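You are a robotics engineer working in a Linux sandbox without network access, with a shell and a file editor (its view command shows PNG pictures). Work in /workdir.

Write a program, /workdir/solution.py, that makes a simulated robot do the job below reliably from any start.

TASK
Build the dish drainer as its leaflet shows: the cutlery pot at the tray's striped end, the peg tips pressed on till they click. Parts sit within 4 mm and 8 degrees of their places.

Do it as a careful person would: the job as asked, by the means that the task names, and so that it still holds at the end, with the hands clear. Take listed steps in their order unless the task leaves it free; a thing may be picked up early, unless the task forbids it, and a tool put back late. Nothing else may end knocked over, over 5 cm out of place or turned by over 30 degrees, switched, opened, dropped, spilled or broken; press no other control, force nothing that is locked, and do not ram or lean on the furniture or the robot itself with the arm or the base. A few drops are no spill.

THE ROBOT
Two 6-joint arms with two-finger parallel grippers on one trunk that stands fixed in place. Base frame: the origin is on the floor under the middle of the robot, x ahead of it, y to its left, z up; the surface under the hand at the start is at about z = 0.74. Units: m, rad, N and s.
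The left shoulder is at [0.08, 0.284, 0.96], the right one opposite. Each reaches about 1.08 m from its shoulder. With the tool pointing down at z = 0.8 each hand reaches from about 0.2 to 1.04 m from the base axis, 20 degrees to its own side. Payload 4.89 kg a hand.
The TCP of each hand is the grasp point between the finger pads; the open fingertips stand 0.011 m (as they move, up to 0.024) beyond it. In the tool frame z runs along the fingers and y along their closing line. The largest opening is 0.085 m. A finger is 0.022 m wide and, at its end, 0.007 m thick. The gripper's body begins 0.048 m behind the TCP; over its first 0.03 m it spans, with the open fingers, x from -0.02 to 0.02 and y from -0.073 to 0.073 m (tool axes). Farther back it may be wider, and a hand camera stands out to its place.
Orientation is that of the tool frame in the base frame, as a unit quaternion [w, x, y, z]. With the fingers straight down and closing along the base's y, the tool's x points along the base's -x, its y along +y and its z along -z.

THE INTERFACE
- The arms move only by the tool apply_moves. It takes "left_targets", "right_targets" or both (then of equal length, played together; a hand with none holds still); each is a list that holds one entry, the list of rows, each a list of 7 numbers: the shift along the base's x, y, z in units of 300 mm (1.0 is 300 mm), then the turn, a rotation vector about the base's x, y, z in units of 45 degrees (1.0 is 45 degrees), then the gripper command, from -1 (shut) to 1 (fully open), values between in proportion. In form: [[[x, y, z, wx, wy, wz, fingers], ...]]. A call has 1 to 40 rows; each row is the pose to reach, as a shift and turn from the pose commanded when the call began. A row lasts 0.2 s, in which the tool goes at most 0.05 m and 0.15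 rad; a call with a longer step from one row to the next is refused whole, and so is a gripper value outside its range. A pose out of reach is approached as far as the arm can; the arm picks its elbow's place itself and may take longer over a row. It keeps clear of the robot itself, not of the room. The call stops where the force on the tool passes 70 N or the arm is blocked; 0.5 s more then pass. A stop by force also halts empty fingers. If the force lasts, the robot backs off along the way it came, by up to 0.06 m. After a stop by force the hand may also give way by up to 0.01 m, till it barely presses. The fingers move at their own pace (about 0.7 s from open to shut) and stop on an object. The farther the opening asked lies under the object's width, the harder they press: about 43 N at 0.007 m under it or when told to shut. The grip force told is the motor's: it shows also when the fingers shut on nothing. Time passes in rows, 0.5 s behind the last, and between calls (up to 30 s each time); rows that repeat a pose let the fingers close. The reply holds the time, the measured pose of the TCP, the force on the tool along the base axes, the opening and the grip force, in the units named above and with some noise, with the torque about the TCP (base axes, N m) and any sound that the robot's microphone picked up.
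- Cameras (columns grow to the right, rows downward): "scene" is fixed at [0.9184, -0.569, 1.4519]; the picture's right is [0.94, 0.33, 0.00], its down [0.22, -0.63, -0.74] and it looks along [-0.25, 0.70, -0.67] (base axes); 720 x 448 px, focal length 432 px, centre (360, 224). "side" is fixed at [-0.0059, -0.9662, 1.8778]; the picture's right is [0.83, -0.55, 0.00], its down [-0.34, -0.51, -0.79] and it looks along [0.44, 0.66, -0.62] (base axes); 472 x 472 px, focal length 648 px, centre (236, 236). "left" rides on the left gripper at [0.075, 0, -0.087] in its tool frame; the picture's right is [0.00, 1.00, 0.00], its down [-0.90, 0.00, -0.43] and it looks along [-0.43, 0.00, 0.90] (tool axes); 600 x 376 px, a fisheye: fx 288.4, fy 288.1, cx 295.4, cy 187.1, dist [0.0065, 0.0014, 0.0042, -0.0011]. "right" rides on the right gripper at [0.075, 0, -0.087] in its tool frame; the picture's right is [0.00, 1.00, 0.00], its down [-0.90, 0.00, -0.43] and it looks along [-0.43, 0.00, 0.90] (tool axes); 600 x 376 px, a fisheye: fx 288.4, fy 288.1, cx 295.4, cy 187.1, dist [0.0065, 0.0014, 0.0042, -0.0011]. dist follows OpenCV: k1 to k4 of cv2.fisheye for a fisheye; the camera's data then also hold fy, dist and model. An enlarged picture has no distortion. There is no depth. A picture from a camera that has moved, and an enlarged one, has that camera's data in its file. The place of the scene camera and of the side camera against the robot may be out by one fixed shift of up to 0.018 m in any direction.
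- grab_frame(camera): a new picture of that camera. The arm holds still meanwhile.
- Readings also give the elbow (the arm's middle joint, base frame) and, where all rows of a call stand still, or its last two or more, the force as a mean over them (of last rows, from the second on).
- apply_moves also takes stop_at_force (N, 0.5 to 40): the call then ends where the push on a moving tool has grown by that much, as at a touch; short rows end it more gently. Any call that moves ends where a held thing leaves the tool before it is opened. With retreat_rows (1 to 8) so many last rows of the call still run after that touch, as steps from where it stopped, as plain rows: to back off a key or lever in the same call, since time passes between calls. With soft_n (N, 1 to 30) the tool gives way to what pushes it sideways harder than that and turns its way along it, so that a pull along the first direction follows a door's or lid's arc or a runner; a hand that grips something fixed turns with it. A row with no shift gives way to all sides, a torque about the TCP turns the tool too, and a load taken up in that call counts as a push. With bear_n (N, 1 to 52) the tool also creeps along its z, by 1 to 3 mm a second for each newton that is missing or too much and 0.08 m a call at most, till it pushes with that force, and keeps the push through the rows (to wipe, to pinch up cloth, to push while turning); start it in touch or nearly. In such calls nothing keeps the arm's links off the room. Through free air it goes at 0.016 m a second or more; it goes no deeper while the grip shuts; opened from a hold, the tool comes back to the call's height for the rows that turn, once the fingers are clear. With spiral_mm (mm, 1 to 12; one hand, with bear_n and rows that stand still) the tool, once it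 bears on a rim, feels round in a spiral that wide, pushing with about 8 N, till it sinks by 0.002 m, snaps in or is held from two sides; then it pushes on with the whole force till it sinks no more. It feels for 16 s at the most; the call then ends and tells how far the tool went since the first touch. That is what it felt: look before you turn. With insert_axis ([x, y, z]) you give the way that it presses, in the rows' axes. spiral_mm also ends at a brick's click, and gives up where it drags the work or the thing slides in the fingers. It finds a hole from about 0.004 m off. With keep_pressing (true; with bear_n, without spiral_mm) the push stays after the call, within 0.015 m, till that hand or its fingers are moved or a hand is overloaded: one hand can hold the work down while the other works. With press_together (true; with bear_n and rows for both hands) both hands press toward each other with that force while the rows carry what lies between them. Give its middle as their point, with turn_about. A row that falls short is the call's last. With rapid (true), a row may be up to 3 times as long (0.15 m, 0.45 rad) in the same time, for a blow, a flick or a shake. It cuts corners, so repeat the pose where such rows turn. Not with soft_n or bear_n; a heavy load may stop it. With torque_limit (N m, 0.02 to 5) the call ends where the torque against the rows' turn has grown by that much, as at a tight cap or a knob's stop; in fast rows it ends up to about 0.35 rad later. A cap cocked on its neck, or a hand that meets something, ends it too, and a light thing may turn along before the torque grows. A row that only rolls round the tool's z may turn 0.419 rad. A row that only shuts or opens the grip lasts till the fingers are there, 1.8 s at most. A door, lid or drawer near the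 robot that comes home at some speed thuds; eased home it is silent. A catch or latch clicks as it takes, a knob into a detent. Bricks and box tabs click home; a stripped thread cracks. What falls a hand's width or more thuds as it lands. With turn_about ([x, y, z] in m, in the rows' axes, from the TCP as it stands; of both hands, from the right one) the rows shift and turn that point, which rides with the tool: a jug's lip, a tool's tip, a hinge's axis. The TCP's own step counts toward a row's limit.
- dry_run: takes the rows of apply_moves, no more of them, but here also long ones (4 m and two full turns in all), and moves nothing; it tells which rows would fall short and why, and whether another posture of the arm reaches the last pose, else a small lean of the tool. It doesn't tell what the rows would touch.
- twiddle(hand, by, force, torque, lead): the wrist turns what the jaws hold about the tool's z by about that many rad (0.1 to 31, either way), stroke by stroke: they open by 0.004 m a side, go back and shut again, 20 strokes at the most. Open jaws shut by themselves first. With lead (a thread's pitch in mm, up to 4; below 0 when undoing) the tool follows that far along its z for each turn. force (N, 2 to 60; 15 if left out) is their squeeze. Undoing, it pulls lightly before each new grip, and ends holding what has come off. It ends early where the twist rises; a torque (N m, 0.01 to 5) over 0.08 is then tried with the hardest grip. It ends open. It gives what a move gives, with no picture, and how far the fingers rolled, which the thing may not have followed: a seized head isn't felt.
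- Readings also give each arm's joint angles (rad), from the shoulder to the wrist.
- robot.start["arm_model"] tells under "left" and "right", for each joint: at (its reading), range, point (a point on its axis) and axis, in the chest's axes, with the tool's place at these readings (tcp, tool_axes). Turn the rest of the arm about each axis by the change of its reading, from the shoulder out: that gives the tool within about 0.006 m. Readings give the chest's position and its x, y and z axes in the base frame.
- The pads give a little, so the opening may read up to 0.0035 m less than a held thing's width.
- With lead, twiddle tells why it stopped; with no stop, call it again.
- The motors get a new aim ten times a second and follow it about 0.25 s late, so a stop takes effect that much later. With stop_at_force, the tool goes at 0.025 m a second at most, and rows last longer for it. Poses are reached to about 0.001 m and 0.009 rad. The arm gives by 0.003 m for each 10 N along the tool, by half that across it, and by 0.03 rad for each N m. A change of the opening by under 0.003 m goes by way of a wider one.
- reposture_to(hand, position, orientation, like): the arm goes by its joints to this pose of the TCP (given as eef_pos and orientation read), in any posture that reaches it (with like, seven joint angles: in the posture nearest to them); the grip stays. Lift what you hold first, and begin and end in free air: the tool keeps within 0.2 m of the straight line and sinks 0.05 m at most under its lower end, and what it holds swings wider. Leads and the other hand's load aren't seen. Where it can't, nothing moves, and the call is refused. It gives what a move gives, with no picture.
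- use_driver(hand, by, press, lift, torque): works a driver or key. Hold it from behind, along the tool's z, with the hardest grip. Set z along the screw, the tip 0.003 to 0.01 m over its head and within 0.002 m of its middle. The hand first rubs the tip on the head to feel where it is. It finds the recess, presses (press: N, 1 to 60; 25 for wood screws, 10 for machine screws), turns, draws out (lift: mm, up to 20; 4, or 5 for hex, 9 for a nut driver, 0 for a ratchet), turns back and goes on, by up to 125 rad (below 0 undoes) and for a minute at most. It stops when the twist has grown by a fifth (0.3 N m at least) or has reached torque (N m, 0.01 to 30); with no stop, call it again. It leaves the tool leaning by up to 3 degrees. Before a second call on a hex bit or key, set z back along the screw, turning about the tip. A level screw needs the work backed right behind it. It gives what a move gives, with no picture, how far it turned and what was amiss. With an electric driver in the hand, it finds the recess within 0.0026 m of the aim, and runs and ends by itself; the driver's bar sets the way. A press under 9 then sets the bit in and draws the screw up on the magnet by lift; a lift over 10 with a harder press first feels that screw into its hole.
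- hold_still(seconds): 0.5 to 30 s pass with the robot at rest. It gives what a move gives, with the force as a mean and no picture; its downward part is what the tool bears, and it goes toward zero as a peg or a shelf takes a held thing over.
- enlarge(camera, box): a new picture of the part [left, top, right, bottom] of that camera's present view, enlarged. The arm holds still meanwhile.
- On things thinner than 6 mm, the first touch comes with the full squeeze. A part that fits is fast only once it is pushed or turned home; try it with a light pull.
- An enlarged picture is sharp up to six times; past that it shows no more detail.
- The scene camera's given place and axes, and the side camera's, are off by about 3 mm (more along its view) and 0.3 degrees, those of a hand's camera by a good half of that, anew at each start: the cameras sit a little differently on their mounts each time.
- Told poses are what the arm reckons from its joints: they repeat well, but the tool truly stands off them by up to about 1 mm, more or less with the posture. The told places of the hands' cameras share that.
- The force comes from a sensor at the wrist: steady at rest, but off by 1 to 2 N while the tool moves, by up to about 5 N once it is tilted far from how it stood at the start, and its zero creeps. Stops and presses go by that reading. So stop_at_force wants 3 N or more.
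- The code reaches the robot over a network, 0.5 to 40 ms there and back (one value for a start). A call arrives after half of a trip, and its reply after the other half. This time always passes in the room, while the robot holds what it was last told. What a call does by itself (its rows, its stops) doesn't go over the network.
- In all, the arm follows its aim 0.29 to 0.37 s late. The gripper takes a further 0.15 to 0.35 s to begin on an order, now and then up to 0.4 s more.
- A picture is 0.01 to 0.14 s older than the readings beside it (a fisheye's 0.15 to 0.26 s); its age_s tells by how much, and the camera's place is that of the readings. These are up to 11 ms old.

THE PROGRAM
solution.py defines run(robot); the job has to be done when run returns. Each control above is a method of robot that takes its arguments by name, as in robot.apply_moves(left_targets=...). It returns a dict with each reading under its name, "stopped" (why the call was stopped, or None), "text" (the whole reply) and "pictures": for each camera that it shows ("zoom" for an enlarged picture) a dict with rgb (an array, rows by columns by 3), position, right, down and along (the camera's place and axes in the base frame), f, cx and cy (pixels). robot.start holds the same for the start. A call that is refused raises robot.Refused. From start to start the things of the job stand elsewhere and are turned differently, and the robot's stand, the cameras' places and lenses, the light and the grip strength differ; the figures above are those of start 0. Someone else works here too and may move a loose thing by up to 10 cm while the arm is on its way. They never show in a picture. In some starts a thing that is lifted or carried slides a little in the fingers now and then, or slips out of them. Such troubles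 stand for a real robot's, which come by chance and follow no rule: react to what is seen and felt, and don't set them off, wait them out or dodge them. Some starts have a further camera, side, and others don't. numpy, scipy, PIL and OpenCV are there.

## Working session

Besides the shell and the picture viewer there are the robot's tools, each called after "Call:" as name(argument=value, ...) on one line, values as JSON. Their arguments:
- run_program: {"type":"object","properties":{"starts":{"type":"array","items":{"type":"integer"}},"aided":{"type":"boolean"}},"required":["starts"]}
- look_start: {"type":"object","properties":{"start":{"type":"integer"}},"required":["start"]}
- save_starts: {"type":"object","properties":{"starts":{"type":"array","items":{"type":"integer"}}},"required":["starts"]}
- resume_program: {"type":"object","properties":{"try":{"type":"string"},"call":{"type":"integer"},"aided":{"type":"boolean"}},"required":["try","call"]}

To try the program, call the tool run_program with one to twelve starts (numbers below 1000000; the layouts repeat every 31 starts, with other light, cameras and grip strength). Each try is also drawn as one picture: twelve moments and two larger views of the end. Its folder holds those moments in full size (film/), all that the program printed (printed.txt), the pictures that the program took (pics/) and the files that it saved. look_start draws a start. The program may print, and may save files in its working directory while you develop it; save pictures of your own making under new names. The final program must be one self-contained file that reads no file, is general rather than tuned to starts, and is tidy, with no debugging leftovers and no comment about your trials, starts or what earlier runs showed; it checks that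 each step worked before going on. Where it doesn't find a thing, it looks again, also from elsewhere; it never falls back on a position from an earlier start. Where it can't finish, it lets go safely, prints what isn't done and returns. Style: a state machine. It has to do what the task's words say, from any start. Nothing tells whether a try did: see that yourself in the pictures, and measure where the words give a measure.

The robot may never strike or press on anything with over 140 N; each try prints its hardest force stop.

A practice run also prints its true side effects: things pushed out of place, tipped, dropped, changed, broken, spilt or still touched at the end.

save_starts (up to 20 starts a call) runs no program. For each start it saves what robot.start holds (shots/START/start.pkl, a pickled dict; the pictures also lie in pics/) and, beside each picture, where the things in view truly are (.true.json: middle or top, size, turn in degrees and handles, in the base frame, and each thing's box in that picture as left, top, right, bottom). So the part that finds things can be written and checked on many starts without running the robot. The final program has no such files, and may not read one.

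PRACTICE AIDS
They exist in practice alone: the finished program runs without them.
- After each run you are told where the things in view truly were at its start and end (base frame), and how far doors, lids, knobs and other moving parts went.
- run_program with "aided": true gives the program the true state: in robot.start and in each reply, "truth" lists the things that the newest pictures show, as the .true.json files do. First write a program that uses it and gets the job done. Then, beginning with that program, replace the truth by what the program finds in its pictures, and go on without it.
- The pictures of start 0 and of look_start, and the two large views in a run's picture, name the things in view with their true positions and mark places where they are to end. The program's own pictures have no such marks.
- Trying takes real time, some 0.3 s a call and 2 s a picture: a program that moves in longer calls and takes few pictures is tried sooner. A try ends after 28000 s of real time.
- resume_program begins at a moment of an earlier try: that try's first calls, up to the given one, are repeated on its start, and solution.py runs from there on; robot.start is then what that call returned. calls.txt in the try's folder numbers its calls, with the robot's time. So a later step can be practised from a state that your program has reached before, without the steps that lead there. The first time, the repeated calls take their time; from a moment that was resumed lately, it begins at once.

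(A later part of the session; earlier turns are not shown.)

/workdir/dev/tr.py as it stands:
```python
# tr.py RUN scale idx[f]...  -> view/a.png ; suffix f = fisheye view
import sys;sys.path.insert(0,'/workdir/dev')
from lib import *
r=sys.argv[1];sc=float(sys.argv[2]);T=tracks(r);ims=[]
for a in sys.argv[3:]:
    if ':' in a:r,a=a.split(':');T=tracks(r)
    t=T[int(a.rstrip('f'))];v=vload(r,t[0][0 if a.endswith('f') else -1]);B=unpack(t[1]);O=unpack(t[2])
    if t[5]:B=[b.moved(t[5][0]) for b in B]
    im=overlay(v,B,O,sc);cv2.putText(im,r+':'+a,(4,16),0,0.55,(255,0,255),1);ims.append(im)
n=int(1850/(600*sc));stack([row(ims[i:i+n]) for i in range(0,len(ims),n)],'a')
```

Call:
run_program(starts=[25,1,3,4,5,8,10,12,13,14,15,17], aided=true)

```text
start 25: the program ran to its end; ended at 418 s after 202 calls; force stops 0; side effects: none; picture: runs/009_start25/film.png
truly, at the start (base frame, m): enamel drainer tray middle [0.884, 0.062, 0.747], turned -152.0 degrees; notched bearer middle [0.916, 0.4, 0.754], turned -85.0 degrees; drilled rail middle [0.904, 0.26, 0.753], turned 2.0 degrees; notched bearer middle [0.955, 0.489, 0.754], turned 115.0 degrees; drilled rail middle [0.93, 0.342, 0.753], turned -1.0 degrees; short peg middle [0.802, -0.158, 0.784], turned -90.0 degrees; short peg middle [0.802, -0.206, 0.784], turned -90.0 degrees; short peg middle [0.852, -0.158, 0.784], turned -90.0 degrees; short peg middle [0.852, -0.206, 0.784], turned -90.0 degrees; short peg middle [0.902, -0.158, 0.784], turned -90.0 degrees; short peg middle [0.902, -0.206, 0.784], turned -90.0 degrees; long peg middle [0.952, -0.158, 0.806], turned -90.0 degrees; long peg middle [0.952, -0.206, 0.806], turned -90.0 degrees; cutlery pot middle [0.94, -0.324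, 0.782], turned -6.0 degrees; pot divider middle [1.007, -0.182, 0.793], turned -90.0 degrees; peg tip middle [0.689, -0.204, 0.749], turned -165.0 degrees
truly, at the end (base frame, m): enamel drainer tray middle [0.683, -0.047, 0.747], turned -152.0 degrees; notched bearer middle [0.776, 0.002, 0.758], turned -152.0 degrees; drilled rail middle [0.881, 0.191, 0.753], turned -8.0 degrees; notched bearer middle [0.591, -0.096, 0.758], turned 28.0 degrees; drilled rail middle [0.66, -0.003, 0.769], turned -152.0 degrees; short peg middle [0.802, -0.158, 0.784], turned -90.0 degrees; short peg middle [0.802, -0.206, 0.784], turned -90.0 degrees; short peg middle [0.852, -0.158, 0.784], turned -90.0 degrees; short peg middle [0.852, -0.206, 0.784], turned -90.0 degrees; short peg middle [0.902, -0.158, 0.784], turned -90.0 degrees; short peg middle [0.902, -0.206, 0.784], turned -90.0 degrees; long peg middle [0.952, -0.158, 0.806], turned -90.0 degrees; long peg middle [0.952, -0.206, 0.806], turned -90.0 degrees; cutlery pot middle [0.94, -0.324, 0.782], turned -6.0 degrees; pot divider middle [1.007, -0.182, 0.793], turned -90.0 degrees; peg tip middle [0.689, -0.204, 0.749], turned -165.0 degrees
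Setback in choose: no hand can get at a rail.
Setback in choose: no hand can get at a rail.
Setback in choose: no hand can get at a rail.
Setback in choose: no hand can get at a rail.
Setback in choose: no hand can get at a rail.
Not done, still to be fitted: rail, long peg, long peg, pot, tip, tip, divider, short peg, short peg, short pe
seated 3 calls 202 496s {'grab': 34, 'appl': 212, 'enla': 39}

start 1: the program ran to its end; ended at 615 s after 355 calls; force stops 0; side effects: none; picture: runs/009_start1/film.png
truly, at the start (base frame, m): enamel drainer tray middle [0.551, 0.164, 0.747], turned 6.0 degrees; notched bearer middle [0.591, 0.47, 0.754], turned 73.0 degrees; drilled rail middle [0.623, 0.309, 0.753], turned -1.0 degrees; notched bearer middle [0.65, 0.572, 0.754], turned 67.0 degrees; drilled rail middle [0.727, 0.378, 0.753], turned -10.0 degrees; short peg middle [0.502, -0.108, 0.784], turned -90.0 degrees; short peg middle [0.502, -0.156, 0.784], turned -90.0 degrees; short peg middle [0.552, -0.108, 0.784], turned -90.0 degrees; short peg middle [0.552, -0.156, 0.784], turned -90.0 degrees; short peg middle [0.602, -0.108, 0.784], turned -90.0 degrees; short peg middle [0.602, -0.156, 0.784], turned -90.0 degrees; long peg middle [0.652, -0.108, 0.806], turned -90.0 degrees; long peg middle [0.652, -0.156, 0.806], turned -90.0 degrees; cutlery pot middle [0.816, -0.211, 0.782], turned -91.0 degrees; pot divider middle [0.707, -0.132, 0.793], turned -90.0 degrees; peg tip middle [0.638, -0.236, 0.749], turned 94.0 degrees
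truly, at the end (base frame, m): enamel drainer tray middle [0.551, 0.164, 0.747], turned 6.0 degrees; notched bearer middle [0.447, 0.153, 0.758], turned 6.0 degrees; drilled rail middle [0.557, 0.115, 0.769], turned 6.0 degrees; notched bearer middle [0.656, 0.175, 0.758], turned 7.0 degrees; drilled rail middle [0.546, 0.214, 0.769], turned 6.0 degrees; short peg middle [0.527, 0.112, 0.806], turned -60.0 degrees; short peg middle [0.517, 0.21, 0.806], turned -60.0 degrees; short peg middle [0.482, 0.107, 0.806], turned -60.0 degrees; short peg middle [0.472, 0.205, 0.806], turned -60.0 degrees; short peg middle [0.438, 0.102, 0.806], turned -60.0 degrees; short peg middle [0.427, 0.2, 0.806], turned -60.0 degrees; long peg middle [0.602, 0.119, 0.828], turned -75.0 degrees; long peg middle [0.591, 0.219, 0.828], turned -60.0 degrees; cutlery pot middle [0.627, 0.172, 0.824], turned 7.0 degrees; pot divider middle [0.644, 0.174, 0.837], turned -173.0 degrees; peg tip middle [0.591, 0.219, 0.889], turned 139.0 degrees
The drainer is built.
seated 16 calls 355 725s {'grab': 63, 'appl': 375, 'enla': 74}

start 3: the program ran to its end; ended at 1166 s after 594 calls; force stops 0; side effects: none; picture: runs/009_start3/film.png
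truly, at the start (base frame, m): enamel drainer tray middle [0.876, 0.085, 0.747], turned 18.0 degrees; notched bearer middle [0.83, 0.391, 0.754], turned -94.0 degrees; drilled rail middle [0.848, 0.259, 0.753], turned 1.0 degrees; notched bearer middle [0.762, 0.467, 0.754], turned 74.0 degrees; drilled rail middle [0.856, 0.331, 0.753], turned -2.0 degrees; short peg middle [0.752, -0.158, 0.784], turned -90.0 degrees; short peg middle [0.752, -0.206, 0.784], turned -90.0 degrees; short peg middle [0.802, -0.158, 0.784], turned -90.0 degrees; short peg middle [0.802, -0.206, 0.784], turned -90.0 degrees; short peg middle [0.852, -0.158, 0.784], turned -90.0 degrees; short peg middle [0.852, -0.206, 0.784], turned -90.0 degrees; long peg middle [0.902, -0.158, 0.806], turned -90.0 degrees; long peg middle [0.902, -0.206, 0.806], turned -90.0 degrees; cutlery pot middle [0.879, -0.324, 0.782], turned -83.0 degrees; pot divider middle [0.957, -0.182, 0.793], turned -90.0 degrees; peg tip middle [0.655, -0.173, 0.749], turned 26.0 degrees
truly, at the end (base frame, m): enamel drainer tray middle [0.677, 0.008, 0.747], turned 18.0 degrees; notched bearer middle [0.777, 0.038, 0.758], turned -162.0 degrees; drilled rail middle [0.692, -0.041, 0.769], turned 18.0 degrees; notched bearer middle [0.577, -0.025, 0.758], turned 18.0 degrees; drilled rail middle [0.681, 0.03, 0.784], turned 37.0 degrees; short peg middle [0.752, -0.158, 0.784], turned -90.0 degrees; short peg middle [0.752, -0.206, 0.784], turned -90.0 degrees; short peg middle [0.802, -0.158, 0.784], turned -90.0 degrees; short peg middle [0.802, -0.206, 0.784], turned -90.0 degrees; short peg middle [0.852, -0.158, 0.784], turned -90.0 degrees; short peg middle [0.852, -0.206, 0.784], turned -90.0 degrees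; long peg middle [0.735, -0.027, 0.828], turned -89.0 degrees; long peg middle [0.75, 0.012, 0.805], turned -32.0 degrees; cutlery pot middle [0.519, 0.198, 0.782], turned -96.0 degrees; pot divider middle [0.957, -0.182, 0.793], turned -90.0 degrees; peg tip middle [0.655, -0.173, 0.749], turned 26.0 degrees
Setback in confirm: the long peg does not show.
Setback in confirm: the long peg does not show.
Setback in approach: the long peg is not where it should be.
Setback in approach: the long peg is not where it should be.
Setback in confirm: the long peg does not show.
Not done, still to be fitted: long peg, pot, tip, tip, divider, short peg, short peg, short peg, short peg, sh
seated 5 calls 594 1078s {'grab': 102, 'appl': 529, 'enla': 116}

start 4: the program ran to its end; ended at 679 s after 389 calls; force stops 0; side effects: none; picture: runs/009_start4/film.png
truly, at the start (base frame, m): enamel drainer tray middle [0.652, 0.106, 0.747], turned -105.0 degrees; notched bearer middle [0.743, 0.448, 0.754], turned -64.0 degrees; drilled rail middle [0.722, 0.305, 0.753], turned 0.0 degrees; notched bearer middle [0.692, 0.57, 0.754], turned -107.0 degrees; drilled rail middle [0.568, 0.352, 0.753], turned 179.0 degrees; short peg middle [0.602, -0.108, 0.784], turned -90.0 degrees; short peg middle [0.602, -0.156, 0.784], turned -90.0 degrees; short peg middle [0.652, -0.108, 0.784], turned -90.0 degrees; short peg middle [0.652, -0.156, 0.784], turned -90.0 degrees; short peg middle [0.702, -0.108, 0.784], turned -90.0 degrees; short peg middle [0.702, -0.156, 0.784], turned -90.0 degrees; long peg middle [0.752, -0.108, 0.806], turned -90.0 degrees; long peg middle [0.752, -0.156, 0.806], turned -90.0 degrees; cutlery pot middle [0.803, -0.252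, 0.782], turned -161.0 degrees; pot divider middle [0.807, -0.132, 0.793], turned -90.0 degrees; peg tip middle [0.52, -0.118, 0.749], turned 1.0 degrees
truly, at the end (base frame, m): enamel drainer tray middle [0.551, 0.096, 0.747], turned -104.0 degrees; notched bearer middle [0.577, 0.199, 0.758], turned -104.0 degrees; drilled rail middle [0.601, 0.085, 0.769], turned -104.0 degrees; notched bearer middle [0.526, -0.005, 0.758], turned 76.0 degrees; drilled rail middle [0.503, 0.109, 0.769], turned -104.0 degrees; short peg middle [0.51, 0.138, 0.806], turned -60.0 degrees; short peg middle [0.608, 0.113, 0.806], turned -75.0 degrees; short peg middle [0.522, 0.182, 0.806], turned -60.0 degrees; short peg middle [0.619, 0.158, 0.806], turned -75.0 degrees; short peg middle [0.532, 0.226, 0.806], turned -60.0 degrees; short peg middle [0.63, 0.201, 0.806], turned -60.0 degrees; long peg middle [0.493, 0.066, 0.828], turned -75.0 degrees; long peg middle [0.59, 0.041, 0.828], turned -75.0 degrees; cutlery pot middle [0.533, 0.024, 0.824], turned -105.0 degrees; pot divider middle [0.53, 0.009, 0.837], turned -105.0 degrees; peg tip middle [0.493, 0.066, 0.889], turned 15.0 degrees
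Setback in check: the bearer sits askew.
The drainer is built.
seated 16 calls 389 786s {'grab': 69, 'appl': 413, 'enla': 82}

start 5: the program ran to its end; ended at 628 s after 367 calls; force stops 0; side effects: none; picture: runs/009_start5/film.png
truly, at the start (base frame, m): enamel drainer tray middle [0.863, -0.01, 0.747], turned -10.0 degrees; notched bearer middle [0.61, 0.34, 0.754], turned 78.0 degrees; drilled rail middle [0.859, 0.256, 0.753], turned -5.0 degrees; notched bearer middle [0.945, 0.494, 0.754], turned -102.0 degrees; drilled rail middle [0.635, 0.173, 0.753], turned -6.0 degrees; short peg middle [0.752, -0.158, 0.784], turned -90.0 degrees; short peg middle [0.752, -0.206, 0.784], turned -90.0 degrees; short peg middle [0.802, -0.158, 0.784], turned -90.0 degrees; short peg middle [0.802, -0.206, 0.784], turned -90.0 degrees; short peg middle [0.852, -0.158, 0.784], turned -90.0 degrees; short peg middle [0.852, -0.206, 0.784], turned -90.0 degrees; long peg middle [0.902, -0.158, 0.806], turned -90.0 degrees; long peg middle [0.902, -0.206, 0.806], turned -90.0 degrees; cutlery pot middle [0.936, -0.344, 0.782], turned -95.0 degrees; pot divider middle [0.957, -0.182, 0.793], turned -90.0 degrees; peg tip middle [0.704, -0.254, 0.749], turned 61.0 degrees
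truly, at the end (base frame, m): enamel drainer tray middle [0.684, 0.02, 0.747], turned -10.0 degrees; notched bearer middle [0.581, 0.038, 0.758], turned -10.0 degrees; drilled rail middle [0.693, 0.069, 0.769], turned -10.0 degrees; notched bearer middle [0.788, 0.002, 0.758], turned 170.0 degrees; drilled rail middle [0.677, -0.029, 0.769], turned -10.0 degrees; short peg middle [0.647, -0.024, 0.806], turned -75.0 degrees; short peg middle [0.664, 0.074, 0.806], turned -60.0 degrees; short peg middle [0.603, -0.016, 0.806], turned -75.0 degrees; short peg middle [0.619, 0.083, 0.806], turned -60.0 degrees; short peg middle [0.558, -0.009, 0.806], turned -76.0 degrees; short peg middle [0.575, 0.09, 0.806], turned -60.0 degrees; long peg middle [0.721, -0.037, 0.828], turned -90.0 degrees; long peg middle [0.738, 0.061, 0.828], turned -61.0 degrees; cutlery pot middle [0.76, 0.007, 0.824], turned -10.0 degrees; pot divider middle [0.777, 0.003, 0.837], turned -10.0 degrees; peg tip middle [0.738, 0.061, 0.889], turned 91.0 degrees
The drainer is built.
seated 16 calls 367 737s {'grab': 66, 'appl': 385, 'enla': 74}

start 8: the program ran to its end; ended at 699 s after 394 calls; force stops 0; side effects: none; picture: runs/009_start8/film.png
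truly, at the start (base frame, m): enamel drainer tray middle [0.726, 0.088, 0.747], turned 21.0 degrees; notched bearer middle [0.554, 0.453, 0.754], turned 147.0 degrees; drilled rail middle [0.711, 0.318, 0.753], turned 180.0 degrees; notched bearer middle [0.896, 0.533, 0.754], turned -88.0 degrees; drilled rail middle [0.801, 0.374, 0.753], turned 1.0 degrees; short peg middle [0.652, -0.108, 0.784], turned -90.0 degrees; short peg middle [0.652, -0.156, 0.784], turned -90.0 degrees; short peg middle [0.702, -0.108, 0.784], turned -90.0 degrees; short peg middle [0.702, -0.156, 0.784], turned -90.0 degrees; short peg middle [0.752, -0.108, 0.784], turned -90.0 degrees; short peg middle [0.752, -0.156, 0.784], turned -90.0 degrees; long peg middle [0.802, -0.108, 0.806], turned -90.0 degrees; long peg middle [0.802, -0.156, 0.806], turned -90.0 degrees; cutlery pot middle [0.984, -0.214, 0.782], turned 51.0 degrees; pot divider middle [0.857, -0.132, 0.793], turned -90.0 degrees; peg tip middle [0.592, -0.09, 0.749], turned -140.0 degrees
truly, at the end (base frame, m): enamel drainer tray middle [0.626, 0.079, 0.747], turned 22.0 degrees; notched bearer middle [0.529, 0.039, 0.758], turned 22.0 degrees; drilled rail middle [0.646, 0.031, 0.769], turned 21.0 degrees; notched bearer middle [0.725, 0.116, 0.758], turned -158.0 degrees; drilled rail middle [0.608, 0.124, 0.769], turned 21.0 degrees; short peg middle [0.617, 0.02, 0.806], turned -75.0 degrees; short peg middle [0.58, 0.113, 0.806], turned -75.0 degrees; short peg middle [0.576, 0.004, 0.806], turned -75.0 degrees; short peg middle [0.538, 0.096, 0.806], turned -75.0 degrees; short peg middle [0.534, -0.013, 0.806], turned -75.0 degrees; short peg middle [0.497, 0.081, 0.806], turned -75.0 degrees; long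 peg middle [0.688, 0.047, 0.828], turned -75.0 degrees; long peg middle [0.65, 0.141, 0.828], turned -77.0 degrees; cutlery pot middle [0.698, 0.106, 0.824], turned 23.0 degrees; pot divider middle [0.713, 0.113, 0.837], turned -157.0 degrees; peg tip middle [0.688, 0.047, 0.889], turned -126.0 degrees
Setback in carry: the pot has slipped out of the fingers.
The drainer is built.
seated 16 calls 394 842s {'grab': 67, 'appl': 412, 'enla': 80}

start 10: the program ran to its end; ended at 698 s after 388 calls; force stops 0; side effects: none; picture: runs/009_start10/film.png
truly, at the start (base frame, m): enamel drainer tray middle [0.884, 0.05, 0.747], turned -96.0 degrees; notched bearer middle [0.952, 0.415, 0.754], turned -90.0 degrees; drilled rail middle [0.706, 0.255, 0.753], turned -3.0 degrees; notched bearer middle [0.681, 0.491, 0.754], turned -122.0 degrees; drilled rail middle [0.868, 0.34, 0.753], turned 3.0 degrees; short peg middle [0.752, -0.158, 0.784], turned -90.0 degrees; short peg middle [0.752, -0.206, 0.784], turned -90.0 degrees; short peg middle [0.802, -0.158, 0.784], turned -90.0 degrees; short peg middle [0.802, -0.206, 0.784], turned -90.0 degrees; short peg middle [0.852, -0.158, 0.784], turned -90.0 degrees; short peg middle [0.852, -0.206, 0.784], turned -90.0 degrees; long peg middle [0.902, -0.158, 0.806], turned -90.0 degrees; long peg middle [0.902, -0.206, 0.806], turned -90.0 degrees; cutlery pot middle [0.842, -0.33, 0.782], turned -1.0 degrees; pot divider middle [0.957, -0.182, 0.793], turned -90.0 degrees; peg tip middle [0.652, -0.236, 0.749], turned -26.0 degrees
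truly, at the end (base frame, m): enamel drainer tray middle [0.604, 0.04, 0.747], turned -96.0 degrees; notched bearer middle [0.594, -0.064, 0.758], turned 84.0 degrees; drilled rail middle [0.555, 0.046, 0.769], turned -96.0 degrees; notched bearer middle [0.615, 0.145, 0.758], turned 84.0 degrees; drilled rail middle [0.655, 0.036, 0.769], turned -96.0 degrees; short peg middle [0.558, 0.076, 0.806], turned -75.0 degrees; short peg middle [0.658, 0.066, 0.806], turned -60.0 degrees; short peg middle [0.563, 0.121, 0.806], turned -75.0 degrees; short peg middle [0.663, 0.111, 0.806], turned -60.0 degrees; short peg middle [0.567, 0.166, 0.806], turned -58.0 degrees; short peg middle [0.667, 0.156, 0.806], turned -60.0 degrees; long peg middle [0.55, 0.001, 0.828], turned -75.0 degrees; long peg middle [0.65, -0.008, 0.828], turned -61.0 degrees; cutlery pot middle [0.597, -0.033, 0.824], turned -95.0 degrees; pot divider middle [0.596, -0.049, 0.837], turned 84.0 degrees; peg tip middle [0.55, 0.001, 0.889], turned 4.0 degrees
The drainer is built.
seated 16 calls 388 797s {'grab': 70, 'appl': 423, 'enla': 77}

start 12: the program ran to its end; ended at 633 s after 364 calls; force stops 0; side effects: none; picture: runs/009_start12/film.png
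truly, at the start (base frame, m): enamel drainer tray middle [0.79, 0.079, 0.747], turned -158.0 degrees; notched bearer middle [0.678, 0.39, 0.754], turned -85.0 degrees; drilled rail middle [0.848, 0.276, 0.753], turned 6.0 degrees; notched bearer middle [0.82, 0.46, 0.754], turned -90.0 degrees; drilled rail middle [0.833, 0.342, 0.753], turned 180.0 degrees; short peg middle [0.702, -0.158, 0.784], turned -90.0 degrees; short peg middle [0.702, -0.206, 0.784], turned -90.0 degrees; short peg middle [0.752, -0.158, 0.784], turned -90.0 degrees; short peg middle [0.752, -0.206, 0.784], turned -90.0 degrees; short peg middle [0.802, -0.158, 0.784], turned -90.0 degrees; short peg middle [0.802, -0.206, 0.784], turned -90.0 degrees; long peg middle [0.852, -0.158, 0.806], turned -90.0 degrees; long peg middle [0.852, -0.206, 0.806], turned -90.0 degrees; cutlery pot middle [0.802, -0.305, 0.782], turned 130.0 degrees; pot divider middle [0.907, -0.182, 0.793], turned -90.0 degrees; peg tip middle [0.535, -0.216, 0.749], turned -55.0 degrees
truly, at the end (base frame, m): enamel drainer tray middle [0.631, -0.001, 0.747], turned -157.0 degrees; notched bearer middle [0.728, 0.039, 0.758], turned -157.0 degrees; drilled rail middle [0.611, 0.045, 0.769], turned -157.0 degrees; notched bearer middle [0.534, -0.041, 0.758], turned -157.0 degrees; drilled rail middle [0.651, -0.047, 0.769], turned -157.0 degrees; short peg middle [0.639, 0.057, 0.806], turned -75.0 degrees; short peg middle [0.679, -0.036, 0.806], turned -75.0 degrees; short peg middle [0.68, 0.074, 0.806], turned -75.0 degrees; short peg middle [0.72, -0.018, 0.806], turned -75.0 degrees; short peg middle [0.722, 0.091, 0.806], turned -75.0 degrees; short peg middle [0.761, -0.002, 0.806], turned -75.0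 degrees; long peg middle [0.57, 0.028, 0.828], turned -75.0 degrees; long peg middle [0.609, -0.065, 0.828], turned -75.0 degrees; cutlery pot middle [0.562, -0.031, 0.824], turned -157.0 degrees; pot divider middle [0.548, -0.037, 0.837], turned -157.0 degrees; peg tip middle [0.57, 0.028, 0.889], turned -40.0 degrees
The drainer is built.
seated 16 calls 364 742s {'grab': 64, 'appl': 385, 'enla': 76}

start 13: the program ran to its end; ended at 274 s after 138 calls; force stops 0; side effects: none; picture: runs/009_start13/film.png
truly, at the start (base frame, m): enamel drainer tray middle [0.674, 0.063, 0.747], turned 32.0 degrees; notched bearer middle [0.649, 0.44, 0.754], turned -70.0 degrees; drilled rail middle [0.766, 0.266, 0.753], turned -3.0 degrees; notched bearer middle [0.849, 0.457, 0.754], turned 175.0 degrees; drilled rail middle [0.772, 0.32, 0.753], turned 0.0 degrees; short peg middle [0.652, -0.158, 0.784], turned -90.0 degrees; short peg middle [0.652, -0.206, 0.784], turned -90.0 degrees; short peg middle [0.702, -0.158, 0.784], turned -90.0 degrees; short peg middle [0.702, -0.206, 0.784], turned -90.0 degrees; short peg middle [0.752, -0.158, 0.784], turned -90.0 degrees; short peg middle [0.752, -0.206, 0.784], turned -90.0 degrees; long peg middle [0.802, -0.158, 0.806], turned -90.0 degrees; long peg middle [0.802, -0.206, 0.806], turned -90.0 degrees; cutlery pot middle [0.811, -0.338, 0.782], turned 94.0 degrees; pot divider middle [0.857, -0.182, 0.793], turned -90.0 degrees; peg tip middle [0.566, -0.173, 0.749], turned 5.0 degrees
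truly, at the end (base frame, m): enamel drainer tray middle [0.652, 0.034, 0.747], turned 32.0 degrees; notched bearer middle [0.564, -0.022, 0.758], turned -148.0 degrees; drilled rail middle [0.679, -0.008, 0.769], turned 32.0 degrees; notched bearer middle [0.741, 0.091, 0.758], turned 32.0 degrees; drilled rail middle [0.772, 0.296, 0.753], turned -1.0 degrees; short peg middle [0.652, -0.158, 0.784], turned -90.0 degrees; short peg middle [0.652, -0.206, 0.784], turned -90.0 degrees; short peg middle [0.702, -0.158, 0.784], turned -90.0 degrees; short peg middle [0.702, -0.206, 0.784], turned -90.0 degrees; short peg middle [0.752, -0.158, 0.784], turned -90.0 degrees; short peg middle [0.752, -0.206, 0.784], turned -90.0 degrees; long peg middle [0.802, -0.158, 0.806], turned -90.0 degrees; long peg middle [0.802, -0.206, 0.806], turned -90.0 degrees; cutlery pot middle [0.811, -0.338, 0.782], turned 94.0 degrees; pot divider middle [0.857, -0.182, 0.793], turned -90.0 degrees; peg tip middle [0.566, -0.173, 0.749], turned 5.0 degrees
Setback in choose: no hand can get at a rail.
Setback in choose: no hand can get at a rail.
Setback in choose: no hand can get at a rail.
Setback in choose: no hand can get at a rail.
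Setback in choose: no hand can get at a rail.
Not done, still to be fitted: rail, long peg, long peg, pot, tip, tip, divider, short peg, short peg, short pe
seated 3 calls 138 349s {'grab': 28, 'appl': 131, 'enla': 27}

start 14: the program ran to its end; ended at 622 s after 367 calls; force stops 0; side effects: none; picture: runs/009_start14/film.png
truly, at the start (base frame, m): enamel drainer tray middle [0.78, 0.035, 0.747], turned -171.0 degrees; notched bearer middle [0.852, 0.392, 0.754], turned -91.0 degrees; drilled rail middle [0.764, 0.228, 0.753], turned 6.0 degrees; notched bearer middle [0.871, 0.461, 0.754], turned 85.0 degrees; drilled rail middle [0.867, 0.323, 0.753], turned 171.0 degrees; short peg middle [0.752, -0.158, 0.784], turned -90.0 degrees; short peg middle [0.752, -0.206, 0.784], turned -90.0 degrees; short peg middle [0.802, -0.158, 0.784], turned -90.0 degrees; short peg middle [0.802, -0.206, 0.784], turned -90.0 degrees; short peg middle [0.852, -0.158, 0.784], turned -90.0 degrees; short peg middle [0.852, -0.206, 0.784], turned -90.0 degrees; long peg middle [0.902, -0.158, 0.806], turned -90.0 degrees; long peg middle [0.902, -0.206, 0.806], turned -90.0 degrees; cutlery pot middle [0.869, -0.322, 0.782], turned -73.0 degrees; pot divider middle [0.957, -0.182, 0.793], turned -90.0 degrees; peg tip middle [0.706, -0.238, 0.749], turned -173.0 degrees
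truly, at the end (base frame, m): enamel drainer tray middle [0.641, -0.015, 0.747], turned -171.0 degrees; notched bearer middle [0.746, 0.002, 0.758], turned -171.0 degrees; drilled rail middle [0.634, 0.035, 0.769], turned -171.0 degrees; notched bearer middle [0.539, -0.031, 0.758], turned 9.0 degrees; drilled rail middle [0.65, -0.064, 0.769], turned -171.0 degrees; short peg middle [0.664, 0.039, 0.806], turned -75.0 degrees; short peg middle [0.68, -0.06, 0.806], turned -75.0 degrees; short peg middle [0.709, 0.046, 0.806], turned -75.0 degrees; short peg middle [0.724, -0.052, 0.806], turned -75.0 degrees; short peg middle [0.753, 0.053, 0.806], turned -75.0 degrees; short peg middle [0.769, -0.045, 0.806], turned -76.0 degrees; long peg middle [0.59, 0.028, 0.828], turned -75.0 degrees; long peg middle [0.606, -0.072, 0.828], turned -75.0 degrees; cutlery pot middle [0.568, -0.026, 0.824], turned -171.0 degrees; pot divider middle [0.552, -0.028, 0.837], turned -171.0 degrees; peg tip middle [0.59, 0.028, 0.889], turned -129.0 degrees
The drainer is built.
seated 16 calls 367 696s {'grab': 67, 'appl': 385, 'enla': 75}

start 15: the program ran to its end; ended at 654 s after 377 calls; force stops 0; side effects: none; picture: runs/009_start15/film.png
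truly, at the start (base frame, m): enamel drainer tray middle [0.785, 0.051, 0.747], turned -96.0 degrees; notched bearer middle [0.557, 0.223, 0.754], turned 74.0 degrees; drilled rail middle [0.538, 0.022, 0.753], turned -135.0 degrees; notched bearer middle [0.762, 0.471, 0.754], turned -66.0 degrees; drilled rail middle [0.658, 0.359, 0.753], turned -9.0 degrees; short peg middle [0.652, -0.158, 0.784], turned -90.0 degrees; short peg middle [0.652, -0.206, 0.784], turned -90.0 degrees; short peg middle [0.702, -0.158, 0.784], turned -90.0 degrees; short peg middle [0.702, -0.206, 0.784], turned -90.0 degrees; short peg middle [0.752, -0.158, 0.784], turned -90.0 degrees; short peg middle [0.752, -0.206, 0.784], turned -90.0 degrees; long peg middle [0.802, -0.158, 0.806], turned -90.0 degrees; long peg middle [0.802, -0.206, 0.806], turned -90.0 degrees; cutlery pot middle [0.807, -0.309, 0.782], turned 73.0 degrees; pot divider middle [0.857, -0.182, 0.793], turned -90.0 degrees; peg tip middle [0.581, -0.176, 0.749], turned 57.0 degrees
truly, at the end (base frame, m): enamel drainer tray middle [0.609, 0.052, 0.747], turned -94.0 degrees; notched bearer middle [0.618, 0.156, 0.758], turned 86.0 degrees; drilled rail middle [0.561, 0.055, 0.769], turned -94.0 degrees; notched bearer middle [0.603, -0.054, 0.758], turned -94.0 degrees; drilled rail middle [0.661, 0.047, 0.769], turned -94.0 degrees; short peg middle [0.563, 0.084, 0.806], turned -75.0 degrees; short peg middle [0.663, 0.077, 0.806], turned -75.0 degrees; short peg middle [0.566, 0.13, 0.806], turned -75.0 degrees; short peg middle [0.666, 0.122, 0.806], turned -60.0 degrees; short peg middle [0.57, 0.175, 0.806], turned -60.0 degrees; short peg middle [0.67, 0.167, 0.806], turned -60.0 degrees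; long peg middle [0.558, 0.01, 0.828], turned -75.0 degrees; long peg middle [0.657, 0.002, 0.828], turned -60.0 degrees; cutlery pot middle [0.605, -0.024, 0.824], turned -94.0 degrees; pot divider middle [0.604, -0.039, 0.837], turned -94.0 degrees; peg tip middle [0.558, 0.01, 0.889], turned 72.0 degrees
The drainer is built.
seated 16 calls 377 751s {'grab': 72, 'appl': 400, 'enla': 74}

start 17: the program ran to its end; ended at 651 s after 366 calls; force stops 0; side effects: none; picture: runs/009_start17/film.png
truly, at the start (base frame, m): enamel drainer tray middle [0.881, 0.032, 0.747], turned -143.0 degrees; notched bearer middle [0.749, 0.439, 0.754], turned 106.0 degrees; drilled rail middle [0.871, 0.238, 0.753], turned 0.0 degrees; notched bearer middle [0.762, 0.521, 0.754], turned 84.0 degrees; drilled rail middle [0.797, 0.328, 0.753], turned 173.0 degrees; short peg middle [0.752, -0.158, 0.784], turned -90.0 degrees; short peg middle [0.752, -0.206, 0.784], turned -90.0 degrees; short peg middle [0.802, -0.158, 0.784], turned -90.0 degrees; short peg middle [0.802, -0.206, 0.784], turned -90.0 degrees; short peg middle [0.852, -0.158, 0.784], turned -90.0 degrees; short peg middle [0.852, -0.206, 0.784], turned -90.0 degrees; long peg middle [0.902, -0.158, 0.806], turned -90.0 degrees; long peg middle [0.902, -0.206, 0.806], turned -90.0 degrees; cutlery pot middle [0.93, -0.319, 0.782], turned 1.0 degrees; pot divider middle [0.957, -0.182, 0.793], turned -90.0 degrees; peg tip middle [0.621, -0.104, 0.749], turned -58.0 degrees
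truly, at the end (base frame, m): enamel drainer tray middle [0.722, 0.051, 0.747], turned -143.0 degrees; notched bearer middle [0.807, 0.113, 0.758], turned -143.0 degrees; drilled rail middle [0.753, 0.011, 0.769], turned -143.0 degrees; notched bearer middle [0.638, -0.012, 0.758], turned 37.0 degrees; drilled rail middle [0.692, 0.09, 0.769], turned -143.0 degrees; short peg middle [0.716, 0.108, 0.806], turned -75.0 degrees; short peg middle [0.777, 0.029, 0.806], turned -60.0 degrees; short peg middle [0.752, 0.135, 0.806], turned -75.0 degrees; short peg middle [0.813, 0.056, 0.806], turned -60.0 degrees; short peg middle [0.788, 0.162, 0.806], turned -75.0 degrees; short peg middle [0.849, 0.083, 0.806], turned -60.0 degrees; long peg middle [0.656, 0.063, 0.828], turned -75.0 degrees; long peg middle [0.717, -0.016, 0.828], turned -76.0 degrees; cutlery pot middle [0.662, 0.004, 0.824], turned -143.0 degrees; pot divider middle [0.65, -0.005, 0.837], turned -143.0 degrees; peg tip middle [0.656, 0.063, 0.889], turned -57.0 degrees
The drainer is built.
seated 16 calls 366 754s {'grab': 72, 'appl': 397, 'enla': 76}
```

```bash
cd /workdir; for s in 25 13; do echo "== $s"; dev/lg $s 9 12 | uniq | grep -v -E "^CHOOSE|^RECOVER|^RESUME" | head -42; done
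```

```text
== 25
 plan rail left cost 0.3 grip [0 0 15] tilt 0 carry 0.1s goal [660.4 -2.9 756.7] r[-152 0 0]
APPROACH rail
 c93 t198 l n21 [903.5 259.8 820.6] F [0.8 -0.2 -0.7] w39.1 g0
 #14 v36 rail(1) 0.99 n310 d[0.8 0.3 -0.1] t[0 0 0] -> [904.4 259.9 741.1] r[1.6 0 0]
GRASP rail
 c96 t199 l n4 [904.7 259.8 801.4] F [0.2 -0.1 -0.5] w39.1 g0
 c97 t202 l n8 stop_a=8 [904.5 259.7 771.3] F [-0.1 -0.1 0.4] w39.1 g0
 c98 t204 l n4 [904.5 259.6 771.6] F [1.2 -0.3 0.3] w25.9 g44
 c99 t206 l n7 [904.2 259.8 801.1] F [0.5 0.2 -1.1] w0.0 g34 stopped in row 7 (left hand): the held thing left the tool
PRINT Setback in grasp: the rail has slipped out of the fingers.
 c100 t208 l n4 [904.2 259.8 801.2] F [0.4 0.7 -1] w12.7 g0
 c101 t210 l n6 [904.1 259.8 851.2] F [0.3 -0.5 -1.5] w12.7 g0
SEARCH rail
 c102 t213 l n12 [829 150.1 960.4] F [-0.5 1 -0.9] w12.7 g0
 c103 t215 l n4 [829 150.1 960.4] F [-1.1 0.5 -0.8] w85.2 g0
 c105 t218 l n11 [919.5 259.9 959.9] F [0.3 0 -0.7] w85.2 g0
 c107 t221 l n10 [828.4 310 960.8] F [-0.6 0.4 -0.9] w85.2 g0
 gone v39 rail True 0.34 706/770
 gone v39 rail False 0.29 266/555
 gone v39 rail False 0.95 723/766
--
 c121 t260 l n12 [904.1 259.7 821.6] F [0 0 -0.8] w39.1 g0
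 #17 v47 rail(1) 1.00 n307 d[-0.3 0.5 -0.2] t[0 0 0] -> [903.7 260 741.1] r[1.5 0 0]
GRASP rail
 c124 t262 l n4 [903.7 260.2 801.4] F [-0.1 0.3 -0.8] w39.1 g0
 c125 t264 l n8 stop_a=8 [903.8 260.3 770.6] F [0 0 0] w39.1 g0
 c126 t266 l n4 [903.8 260.3 770.6] F [-0.1 -0.4 -0.1] w25.9 g44
 c127 t268 l n7 [903.8 260.4 800.5] F [0.2 -0.3 -2.1] w25.9 g44
CARRY rail
 c128 t271 l n22 [855.5 174.5 826.5] F [0.3 0.2 -0.6] w0.0 g33 stopped in row 10 (left hand): the held thing left the tool
PRINT Setback in carry: the rail has slipped out of the fingers.
 c129 t273 l n4 [856.6 175.2 827.2] F [0.4 -0.7 -0.1] w12.7 g0
 c130 t275 l n6 [856.4 175.1 877.1] F [0.3 -0.1 -0.9] w12.7 g0
SEARCH rail
 c131 t279 l n14 [809.8 124.5 960.7] F [0.4 0 -0.8] w12.7 g0
 c132 t281 l n4 [809.8 124.5 960.7] F [0.2 -0.1 -0.6] w85.2 g0
 c134 t284 l n11 [899.9 204 959.8] F [0 0.1 -0.8] w85.2 g0
 c136 t287 l n11 [810.4 283.8 960.5] F [0.6 -0.2 -0.6] w85.2 g0
 gone v50 rail True 0.12 639/696
 gone v50 rail False 0.20 389/836
 gone v50 rail True 0.05 714/797
--
== 13
 plan rail left cost 0.1 grip [0 0 15] tilt 0 carry 0.0s goal [626.1 76.3 757] r[32.3 0 0]
APPROACH rail
 c100 t191 l n17 [770.7 321 822.2] F [0.4 -0.1 0] w39.3 g0
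 #19 v39 rail(1) 1.00 n305 d[0.8 -0.3 -0.2] t[0 0 0] -> [771.7 320.3 741.8] r[0 0 0]
GRASP rail
 c103 t192 l n4 [772.1 320.2 801.9] F [-0.5 0 0.2] w39.3 g0
 c104 t195 l n8 stop_a=8 [771.7 319.9 771.7] F [0.2 0.3 0.5] w39.3 g0
 c105 t197 l n4 [771.7 319.9 771.8] F [0.5 0.3 0.2] w26.0 g30
 c106 t199 l n7 [771.7 320 801.9] F [0.4 0.6 -0.4] w0.0 g22
PRINT Setback in grasp: the rail has slipped out of the fingers.
 c107 t201 l n4 [771.7 320 801.9] F [0.3 0.5 -0.5] w12.7 g0
 c108 t202 l n6 [771.5 319.9 851.5] F [0.7 -0.2 -0.5] w12.7 g0
SEARCH rail
 c109 t206 l n12 [696.7 210.8 960.6] F [0.7 1 -0.2] w12.7 g0
 c110 t208 l n4 [696.7 210.8 960.6] F [0.5 1.5 0.1] w84.8 g0
 c112 t211 l n12 [816.8 290.4 960.4] F [-0.1 0.2 -0.2] w84.8 g0
 c114 t214 l n12 [696.3 370.5 960.4] F [0.8 0.9 0.2] w84.8 g0
 gone v42 rail True 0.27 683/826
 gone v42 rail True 0.21 431/823
 gone v42 rail True 0.25 746/825
 find#9 v42 rail 22 [771.5 309.2 754.5] r[-0.8 0.1 89.3] 29.0s
CONFIRM rail
 c116 t232 l n13 [696.8 185.9 960.6] F [0.8 1.4 0.5] w84.8 g0
 c118 t235 l n11 [816.1 266.1 960.8] F [-0.2 0.6 -0.2] w84.8 g0
 c120 t238 l n12 [696.3 346.2 960.1] F [0.5 1 -0.1] w84.8 g0
 confirm#20 v45 rail starts 12 0.82 n749 [771.9 309.3 754.3] r[-0.8 0 89.8]
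PRINT Setback in choose: no hand can get at a rail.
 c122 t242 l n4 [696.4 346.2 960.1] F [0.7 1.3 -0.3] w84.8 g0
 c123 t244 l n6 [690.1 346.2 1009.7] F [0.5 1 -0.4] w84.8 g0
PRINT Setback in choose: no hand can get at a rail.
 c124 t246 l n4 [690.1 346.2 1009.7] F [0.3 1.1 -0.3] w84.8 g0
 c125 t248 l n6 [683.8 346.5 1059.6] F [0.9 1.4 0.1] w84.8 g0
PRINT Setback in choose: no hand can get at a rail.
 c126 t250 l n4 [683.8 346.5 1059.5] F [0.3 1.3 0] w84.8 g0
 c127 t252 l n6 [677.2 346.4 1108.3] F [1 1.3 0] w84.8 g0
PRINT Setback in choose: no hand can get at a rail.
 c128 t254 l n4 [677.2 346.4 1108.3] F [0.7 1.3 0.2] w84.8 g0
 c129 t255 l n6 [670.8 346.3 1158.2] F [0.7 1.3 -0.4] w84.8 g0
PRINT Setback in choose: no hand can get at a rail.
 c130 t257 l n4 [670.8 346.3 1158.2] F [0.6 1.1 -0.1] w84.8 g0
 c131 t259 l n6 [664.6 346.4 1208.2] F [0.5 0.9 -0.4] w84.8 g0
PRINT Setback in choose: no hand can get at a rail.
```

```bash
cd /workdir && for s in 3 4 8; do echo "== $s"; W=170 dev/lg $s 0 0 "PRINT|find#(9|1[0-9])|confirm#|locate_load#|left the|heard: [^s]|set_aside|UNLOAD" | grep -v "^--" | head -32; done
```

```text
== 3
PRINT Setback in insert: the bearer stopped 8 mm too high.
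PRINT Setback in insert: the bearer stopped 8 mm too high.
PRINT Setback in check: the bearer sits askew.
 c207 t362 r n22 [881.4 -340.6 986.8] F [0.6 0.3 -0.2] w0.0 g27 stopped in row 8 (right hand): the held thing left the tool
PRINT Setback in carry: the pot has slipped out of the fingers.
 find#9 v76 pot 3 [874.4 -366.7 740.3] r[-78.6 0.4 -0.2] 65.3s
 confirm#50 v79 pot starts 2 0.92 n838 [874.5 -366.2 740.1] r[-78.6 0.4 -0.2]
PRINT Setback in carry: the long peg is not where it should be.
 find#10 v87 long peg 0 [] 4.2s
PRINT Setback in confirm: the long peg does not show.
UNLOAD pot
 find#11 v95 long peg 5 [832.9 -597.9 747.8] r[175.5 85.8 179.2] 8.7s
 confirm#57 v98 long peg starts 4 0.27 n394 [933.7 -598.2 751] r[165.8 89.8 -14.3]
 confirm#58 v101 long peg starts 1 0.69 n375 [836.2 -589.6 745.8] r[90.6 85.4 177.6]
PRINT Setback in approach: the long peg is not where it should be.
 find#12 v106 long peg 3 [964.5 -437.2 745.7] r[-88.9 89.4 1] 1.6s
 confirm#60 v109 long peg starts 1 0.52 n368 [837.4 -590.9 744.9] r[86.5 87 175.6]
 confirm#61 v112 long peg starts 1 0.26 n286 [703.9 70.2 764.7] r[0.1 1.4 1.1]
 confirm#62 v115 long peg starts 2 0.51 n370 [962 -560.7 749.2] r[-90.7 89.3 179.6]
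 confirm#63 v118 long peg starts 1 0.50 n369 [960.9 -525.3 751.5] r[-90.6 88.9 179.9]
PRINT Setback in confirm: the long peg does not show.
 find#13 v124 long peg 2 [833.5 -601.2 744.1] r[4.6 85.8 2.3] 3.2s
 confirm#64 v127 long peg starts 1 0.62 n369 [836.6 -591.9 745] r[88.6 86.2 176.9]
PRINT Setback in approach: the long peg is not where it should be.
 find#14 v132 long peg 0 [] 0.8s
 confirm#66 v135 long peg starts 1 0.48 n369 [837.1 -594.6 745.8] r[85.7 88 175.5]
 confirm#67 v138 long peg starts 1 0.40 n301 [702 69.6 764.5] r[0 2.8 1]
PRINT Setback in confirm: the long peg does not show.
 find#15 v144 long peg 4 [832.7 -600 744.6] r[178.5 87.6 179.8] 6.3s
 confirm#68 v147 long peg starts 1 0.61 n370 [837.2 -593.9 746.6] r[75.1 89.3 165.1]
PRINT Setback in approach: the long peg is not where it should be.
 find#16 v152 long peg 0 [] 0.7s
== 4
PRINT Setback in check: the bearer sits askew.
PRINT The drainer is built.
== 8
 c171 t313 r n22 [931.4 -166.5 992] F [0.2 0.2 -0.3] w0.0 g17 stopped in row 7 (right hand): the held thing left the tool
PRINT Setback in carry: the pot has slipped out of the fingers.
 find#9 v63 pot 24 [970.6 -130.1 740.5] r[53 -0.1 -0.1] 71.8s
 confirm#41 v66 pot starts 1 0.18 n559 [712 111.7 778] r[22.4 2 1.1]
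 confirm#42 v69 pot starts 6 0.99 n775 [970.8 -130.4 740.8] r[53.1 -0.1 -0.1]
PRINT The drainer is built.
```

```bash
cd /workdir && W=150 dev/lg 3 0 24 "confirm#50"; echo; W=150 dev/lg 3 12 1 "bearer stopped|bearer sits" | head -70; W=150 dev/lg 4 12 1 "bearer sits" ; W=150 dev/lg 25 0 0 "confirm#"
```

```text
 confirm#50 v79 pot starts 2 0.92 n838 [874.5 -366.2 740.1] r[-78.6 0.4 -0.2]
RESUME pot
CHOOSE 
 plan pot right cost 0.3 grip [0 0 71] tilt 0 carry 0.0s goal [765.2 34.7 782.8] r[17.4 0 0]
APPROACH pot
 c223 t421 r n11 [874.5 -367.3 871.8] F [0.4 0.2 -0.2] w71.3 g0
 #51 v81 pot(1) 0.97 n602 d[0.3 -0.2 -0.1] t[0 0 0] -> [874.8 -366.4 740] r[-78.6 0.4 -0.2]
GRASP pot
 c226 t422 r n4 [875.8 -366.8 851.1] F [0.3 0.3 0.2] w71.3 g0
 c227 t425 r n8 stop_a=8 [875.6 -366.6 822.2] F [0.2 0.2 -0.1] w71.3 g0
 c228 t427 r n4 [875.6 -366.6 822.3] F [0.4 0.2 -0.2] w58.1 g33
 c229 t429 r n7 [875.3 -367 851.5] F [0.2 0.1 -1.5] w58.1 g33
CARRY pot
 c230 t434 r n22 [738.9 19.3 1001.7] F [0.6 0.2 -1.3] w58.1 g33
 c231 t436 r n6 [729.8 45.5 994.1] F [0.5 0.3 -1] w58.1 g33
 #52 v82 pot(1) 0.97 n234 d[-0.3 0.2 -2.9] t[0 0.1 -0.1] -> [729.7 45.3 908.9] r[17.2 0.1 0.1]
 #53 v84 tray(5) 0.93 n1016 d[0.2 -0.1 0.2] t[0 0 0] -> [677 7.1 740.7] r[17.7 0 0]
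 #54 v84 long peg(1) 0.86 n96 d[-0.2 0.3 0] t[-0.3 -0.2 0] -> [735.6 -27.7 767] r[-0.1 -0.1 -0.2]
 #55 v84 long peg(1) None
PRINT Setback in carry: the long peg is not where it should be.
RECOVER pot
RESUME pot
SEARCH pot
 c235 t442 r n22 [660.1 48.2 982.7] F [0.4 0.1 -0.9] w58.1 g33
 c236 t443 r n4 [661.3 48.8 965.6] F [-0.2 0 8] w58.1 g34

 c47 t115 l n4 [761.1 463.6 775.9] F [-3.9 -2.2 14.2] w72.7 g33
 c48 t117 l n7 [761.3 464.8 800] F [-0.7 -0.5 -0.6] w72.7 g32
CARRY bearer
 c49 t122 l n22 [572.6 -26.8 809.8] F [-0.8 -0.3 0.1] w72.7 g32
 c50 t123 l n1 [572.6 -26.8 809.9] F [-0.7 -0.6 0.1] w72.7 g33
 #3 v19 bearer(1) 0.99 n157 d[-0.1 -0.3 0.1] t[0 -0.2 -0.2] -> [576.1 -25.3 774.3] r[107.7 0.2 -0.3]
 #4 v21 tray(1) 0.91 n286 d[3.9 1.8 -0.3] t[0 0 -0.1] -> [679.9 8.7 739.7] r[17.7 0 0]
INSERT bearer
 c54 t125 l n5 [576.5 -24.9 794.1] F [-0.2 -0.5 0.1] w72.7 g32
 c55 t127 l n8 stop_a=7 [576.4 -25.2 787.4] F [-0.5 -0.5 0.9] w72.7 g32 FORCESTOP 8
 c56 t129 l n4 bear_n=10 [576.2 -25.5 787.3] F [-2.1 -0.2 8.5] w72.7 g32
 c57 t131 l n6 [576.2 -24 804.5] F [-0.1 -0.4 -0.8] w72.7 g32
PRINT Setback in insert: the bearer stopped 8 mm too high.
RECOVER bearer
RESUME bearer
CARRY bearer
 c58 t133 l n9 [562 -54.6 825.1] F [0.1 -0.3 -0.9] w72.7 g32
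 #5 v22 bearer(1) 0.99 n158 d[0 -0.1 0] t[0.1 -0.2 0] -> [565.3 -53.2 789.5] r[107.2 0.2 -0.1]
 #6 v24 tray(1) 0.96 n299 d[-0.3 0.1 -0.1] t[0 0 0.1] -> [679.6 8.8 739.6] r[17.7 0 0]
INSERT bearer
 c62 t136 l n6 [576.5 -24.9 794.1] F [-0.4 -0.6 -0.5] w72.7 g32
 c63 t138 l n8 stop_a=7 [576.4 -25.3 787.5] F [-0.2 -0.7 0.6] w72.7 g32 FORCESTOP 8
 c64 t139 l n4 bear_n=10 [576.4 -25.2 787.5] F [-3.3 -0.4 11.5] w72.7 g32
 c65 t141 l n6 [576.3 -24 804.1] F [-0.4 -0.2 -0.6] w72.7 g33
PRINT Setback in insert: the bearer stopped 8 mm too high.
RECOVER bearer
--
 #8 v27 tray(1) 0.93 n308 d[-0.3 -0.3 -0.3] t[0 0 0] -> [679.3 8.6 739.3] r[17.7 0 0]
INSERT bearer
 c70 t146 l n6 [574.6 -26 795.9] F [0.5 -0.4 -0.7] w72.7 g32
 c71 t148 l n8 stop_a=7 [574.2 -26.6 787] F [-0.5 -0.6 -0.2] w72.7 g33 FORCESTOP 8
 c72 t150 l n4 bear_n=10 [574 -26.7 781.6] F [-2 0.9 8.5] w72.7 g33
 c73 t151 l n2 stop_a=10 [574.3 -26.7 781.5] F [-5.5 -0.1 12.8] w72.7 g32
 c74 t152 l n4 bear_n=9 [574.4 -26.8 781.6] F [-4.8 -0.9 8.6] w72.7 g32
 c75 t154 l n4 [574.3 -26.7 781.7] F [-0.1 -0.6 0.4] w85.2 g0
 c76 t156 l n6 [558.1 -31.2 824.4] F [0 -0.1 -0.1] w85.2 g0
CHECK bearer
 #9 v29 tray(1) 0.91 n333 d[1.2 0.3 0.2] t[0 0 0.1] -> [680.5 8.9 739.6] r[17.8 0 0]
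 #10 v29 bearer(1) 0.91 n400 d[-2.1 -2.4 0.6] t[0 0 0] -> [578.4 -25.6 744.1] r[107.8 0 0]
PRINT Setback in check: the bearer sits askew.
RECOVER bearer
 #8 v26 bearer(1) 0.85 n163 d[-0.5 -1.3 0.8] t[-0.6 0.2 -0.2] -> [525.1 -6 775.3] r[-14 0.3 -0.8]
 #9 v28 tray(2) 0.98 n141 d[-0.5 -0.4 -0.3] t[0 0 -0.1] -> [551.1 96.7 740.1] r[-104.1 0 0]
INSERT bearer
 c72 t152 l n5 [525 -2.1 794.1] F [1.7 -1.4 -3.1] w73.1 g22
 c73 t154 l n8 stop_a=7 [525.6 -0.2 783] F [1.5 0.1 -3.1] w73.1 g22
 c74 t156 l n3 stop_a=10 [525.6 -0.6 781.1] F [1.5 3 4.3] w73.1 g22
 c75 t157 l n4 bear_n=9 [525.8 -0.8 780.8] F [3 0.9 4] w73.1 g22
 c76 t159 l n4 [525.6 -0.8 780.8] F [1.6 -1.1 -2.6] w85.1 g0
 c77 t161 l n6 [530.1 21.9 819.7] F [1.3 -1.1 -2.8] w85.1 g0
CHECK bearer
 #10 v30 tray(2) 0.97 n118 d[0.4 1.2 -0.1] t[0 0 0.1] -> [551.5 97.9 739.9] r[-104 0 0]
 #11 v30 bearer(1) 0.95 n396 d[-1.6 -2 0.8] t[0 0 -0.2] -> [524.5 -5.9 744.7] r[-14.2 0 0]
PRINT Setback in check: the bearer sits askew.
RECOVER bearer
 confirm#15 v42 rail starts 1 0.15 n603 [660.4 -2.1 750.3] r[-152.1 1.6 -1.5]
--
 confirm#16 v45 rail starts 13 1.00 n755 [904.1 259.5 741.3] r[1.5 0 0]
--
 confirm#18 v53 rail starts 1 0.14 n669 [658.3 -1.6 753.3] r[-152.7 -1.3 0]
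--
 confirm#19 v56 rail starts 12 0.94 n667 [883.2 204.3 753.3] r[-7.8 -0.1 89.4]
```

```bash
cd /workdir && python dev/tr.py 3 1 55 55f 4 4f 6 9 && W=150 dev/lg 3 0 12 "c235 "; W=150 dev/lg 3 0 0 "calibrate|track#[012] "
```

```text
 c235 t442 r n22 [660.1 48.2 982.7] F [0.4 0.1 -0.9] w58.1 g33
 c236 t443 r n4 [661.3 48.8 965.6] F [-0.2 0 8] w58.1 g34
 c238 t446 r n11 [779.2 68.3 954.2] F [0 0.4 -1] w58.1 g33
 c240 t449 r n12 [660.3 177.9 960.2] F [0.4 -0.1 -1.1] w58.1 g33
 gone v87 long peg True 0.39 317/354
 find#10 v87 long peg 0 [] 4.2s
CONFIRM pot
PRINT Setback in confirm: the long peg does not show.
RECOVER pot
RESUME pot
UNLOAD pot
 c242 t456 r n13 [512.5 184.1 855.6] F [0.3 0 -1.3] w58.1 g33
 c243 t458 r n20 stop_a=4 [512.9 184.2 846.5] F [0.5 0.7 -0.1] w58.1 g33 FORCESTOP 8
 calibrate 0.87 [-1.5 -1.5 0.5] r[0 -0.1 0.1]
--
 calibrate 0.88 [-1.9 -1.5 0.9] r[0 -0.1 0.1]
--
 calibrate 0.85 [-2.1 -1.5 1.3] r[0 -0.1 0.1]
--
 calibrate 0.86 [-3.8 1.9 3.9] r[0 0.1 -0.1]
--
 calibrate 0.81 [-3.4 1.9 3.3] r[0 0 -0.1]
--
 calibrate 0.80 [-3.6 1.9 3.6] r[0 0 -0.1]
--
 #0 v14 tray(1) 0.99 n395 d[-0.3 -1.7 -0.5] t[0 0 -0.1] -> [875.8 84.1 739.8] r[17.6 0 0]
--
 #1 v16 tray(1) 0.99 n392 d[-0.2 0.3 0.2] t[0 0 0.2] -> [676 6.9 740] r[17.7 0 0]
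--
 #2 v18 bearer(1) 1.00 n400 d[-0.4 0 -0.1] t[0 0 -0.3] -> [761.5 467.6 740.2] r[-16.1 0 0]
```

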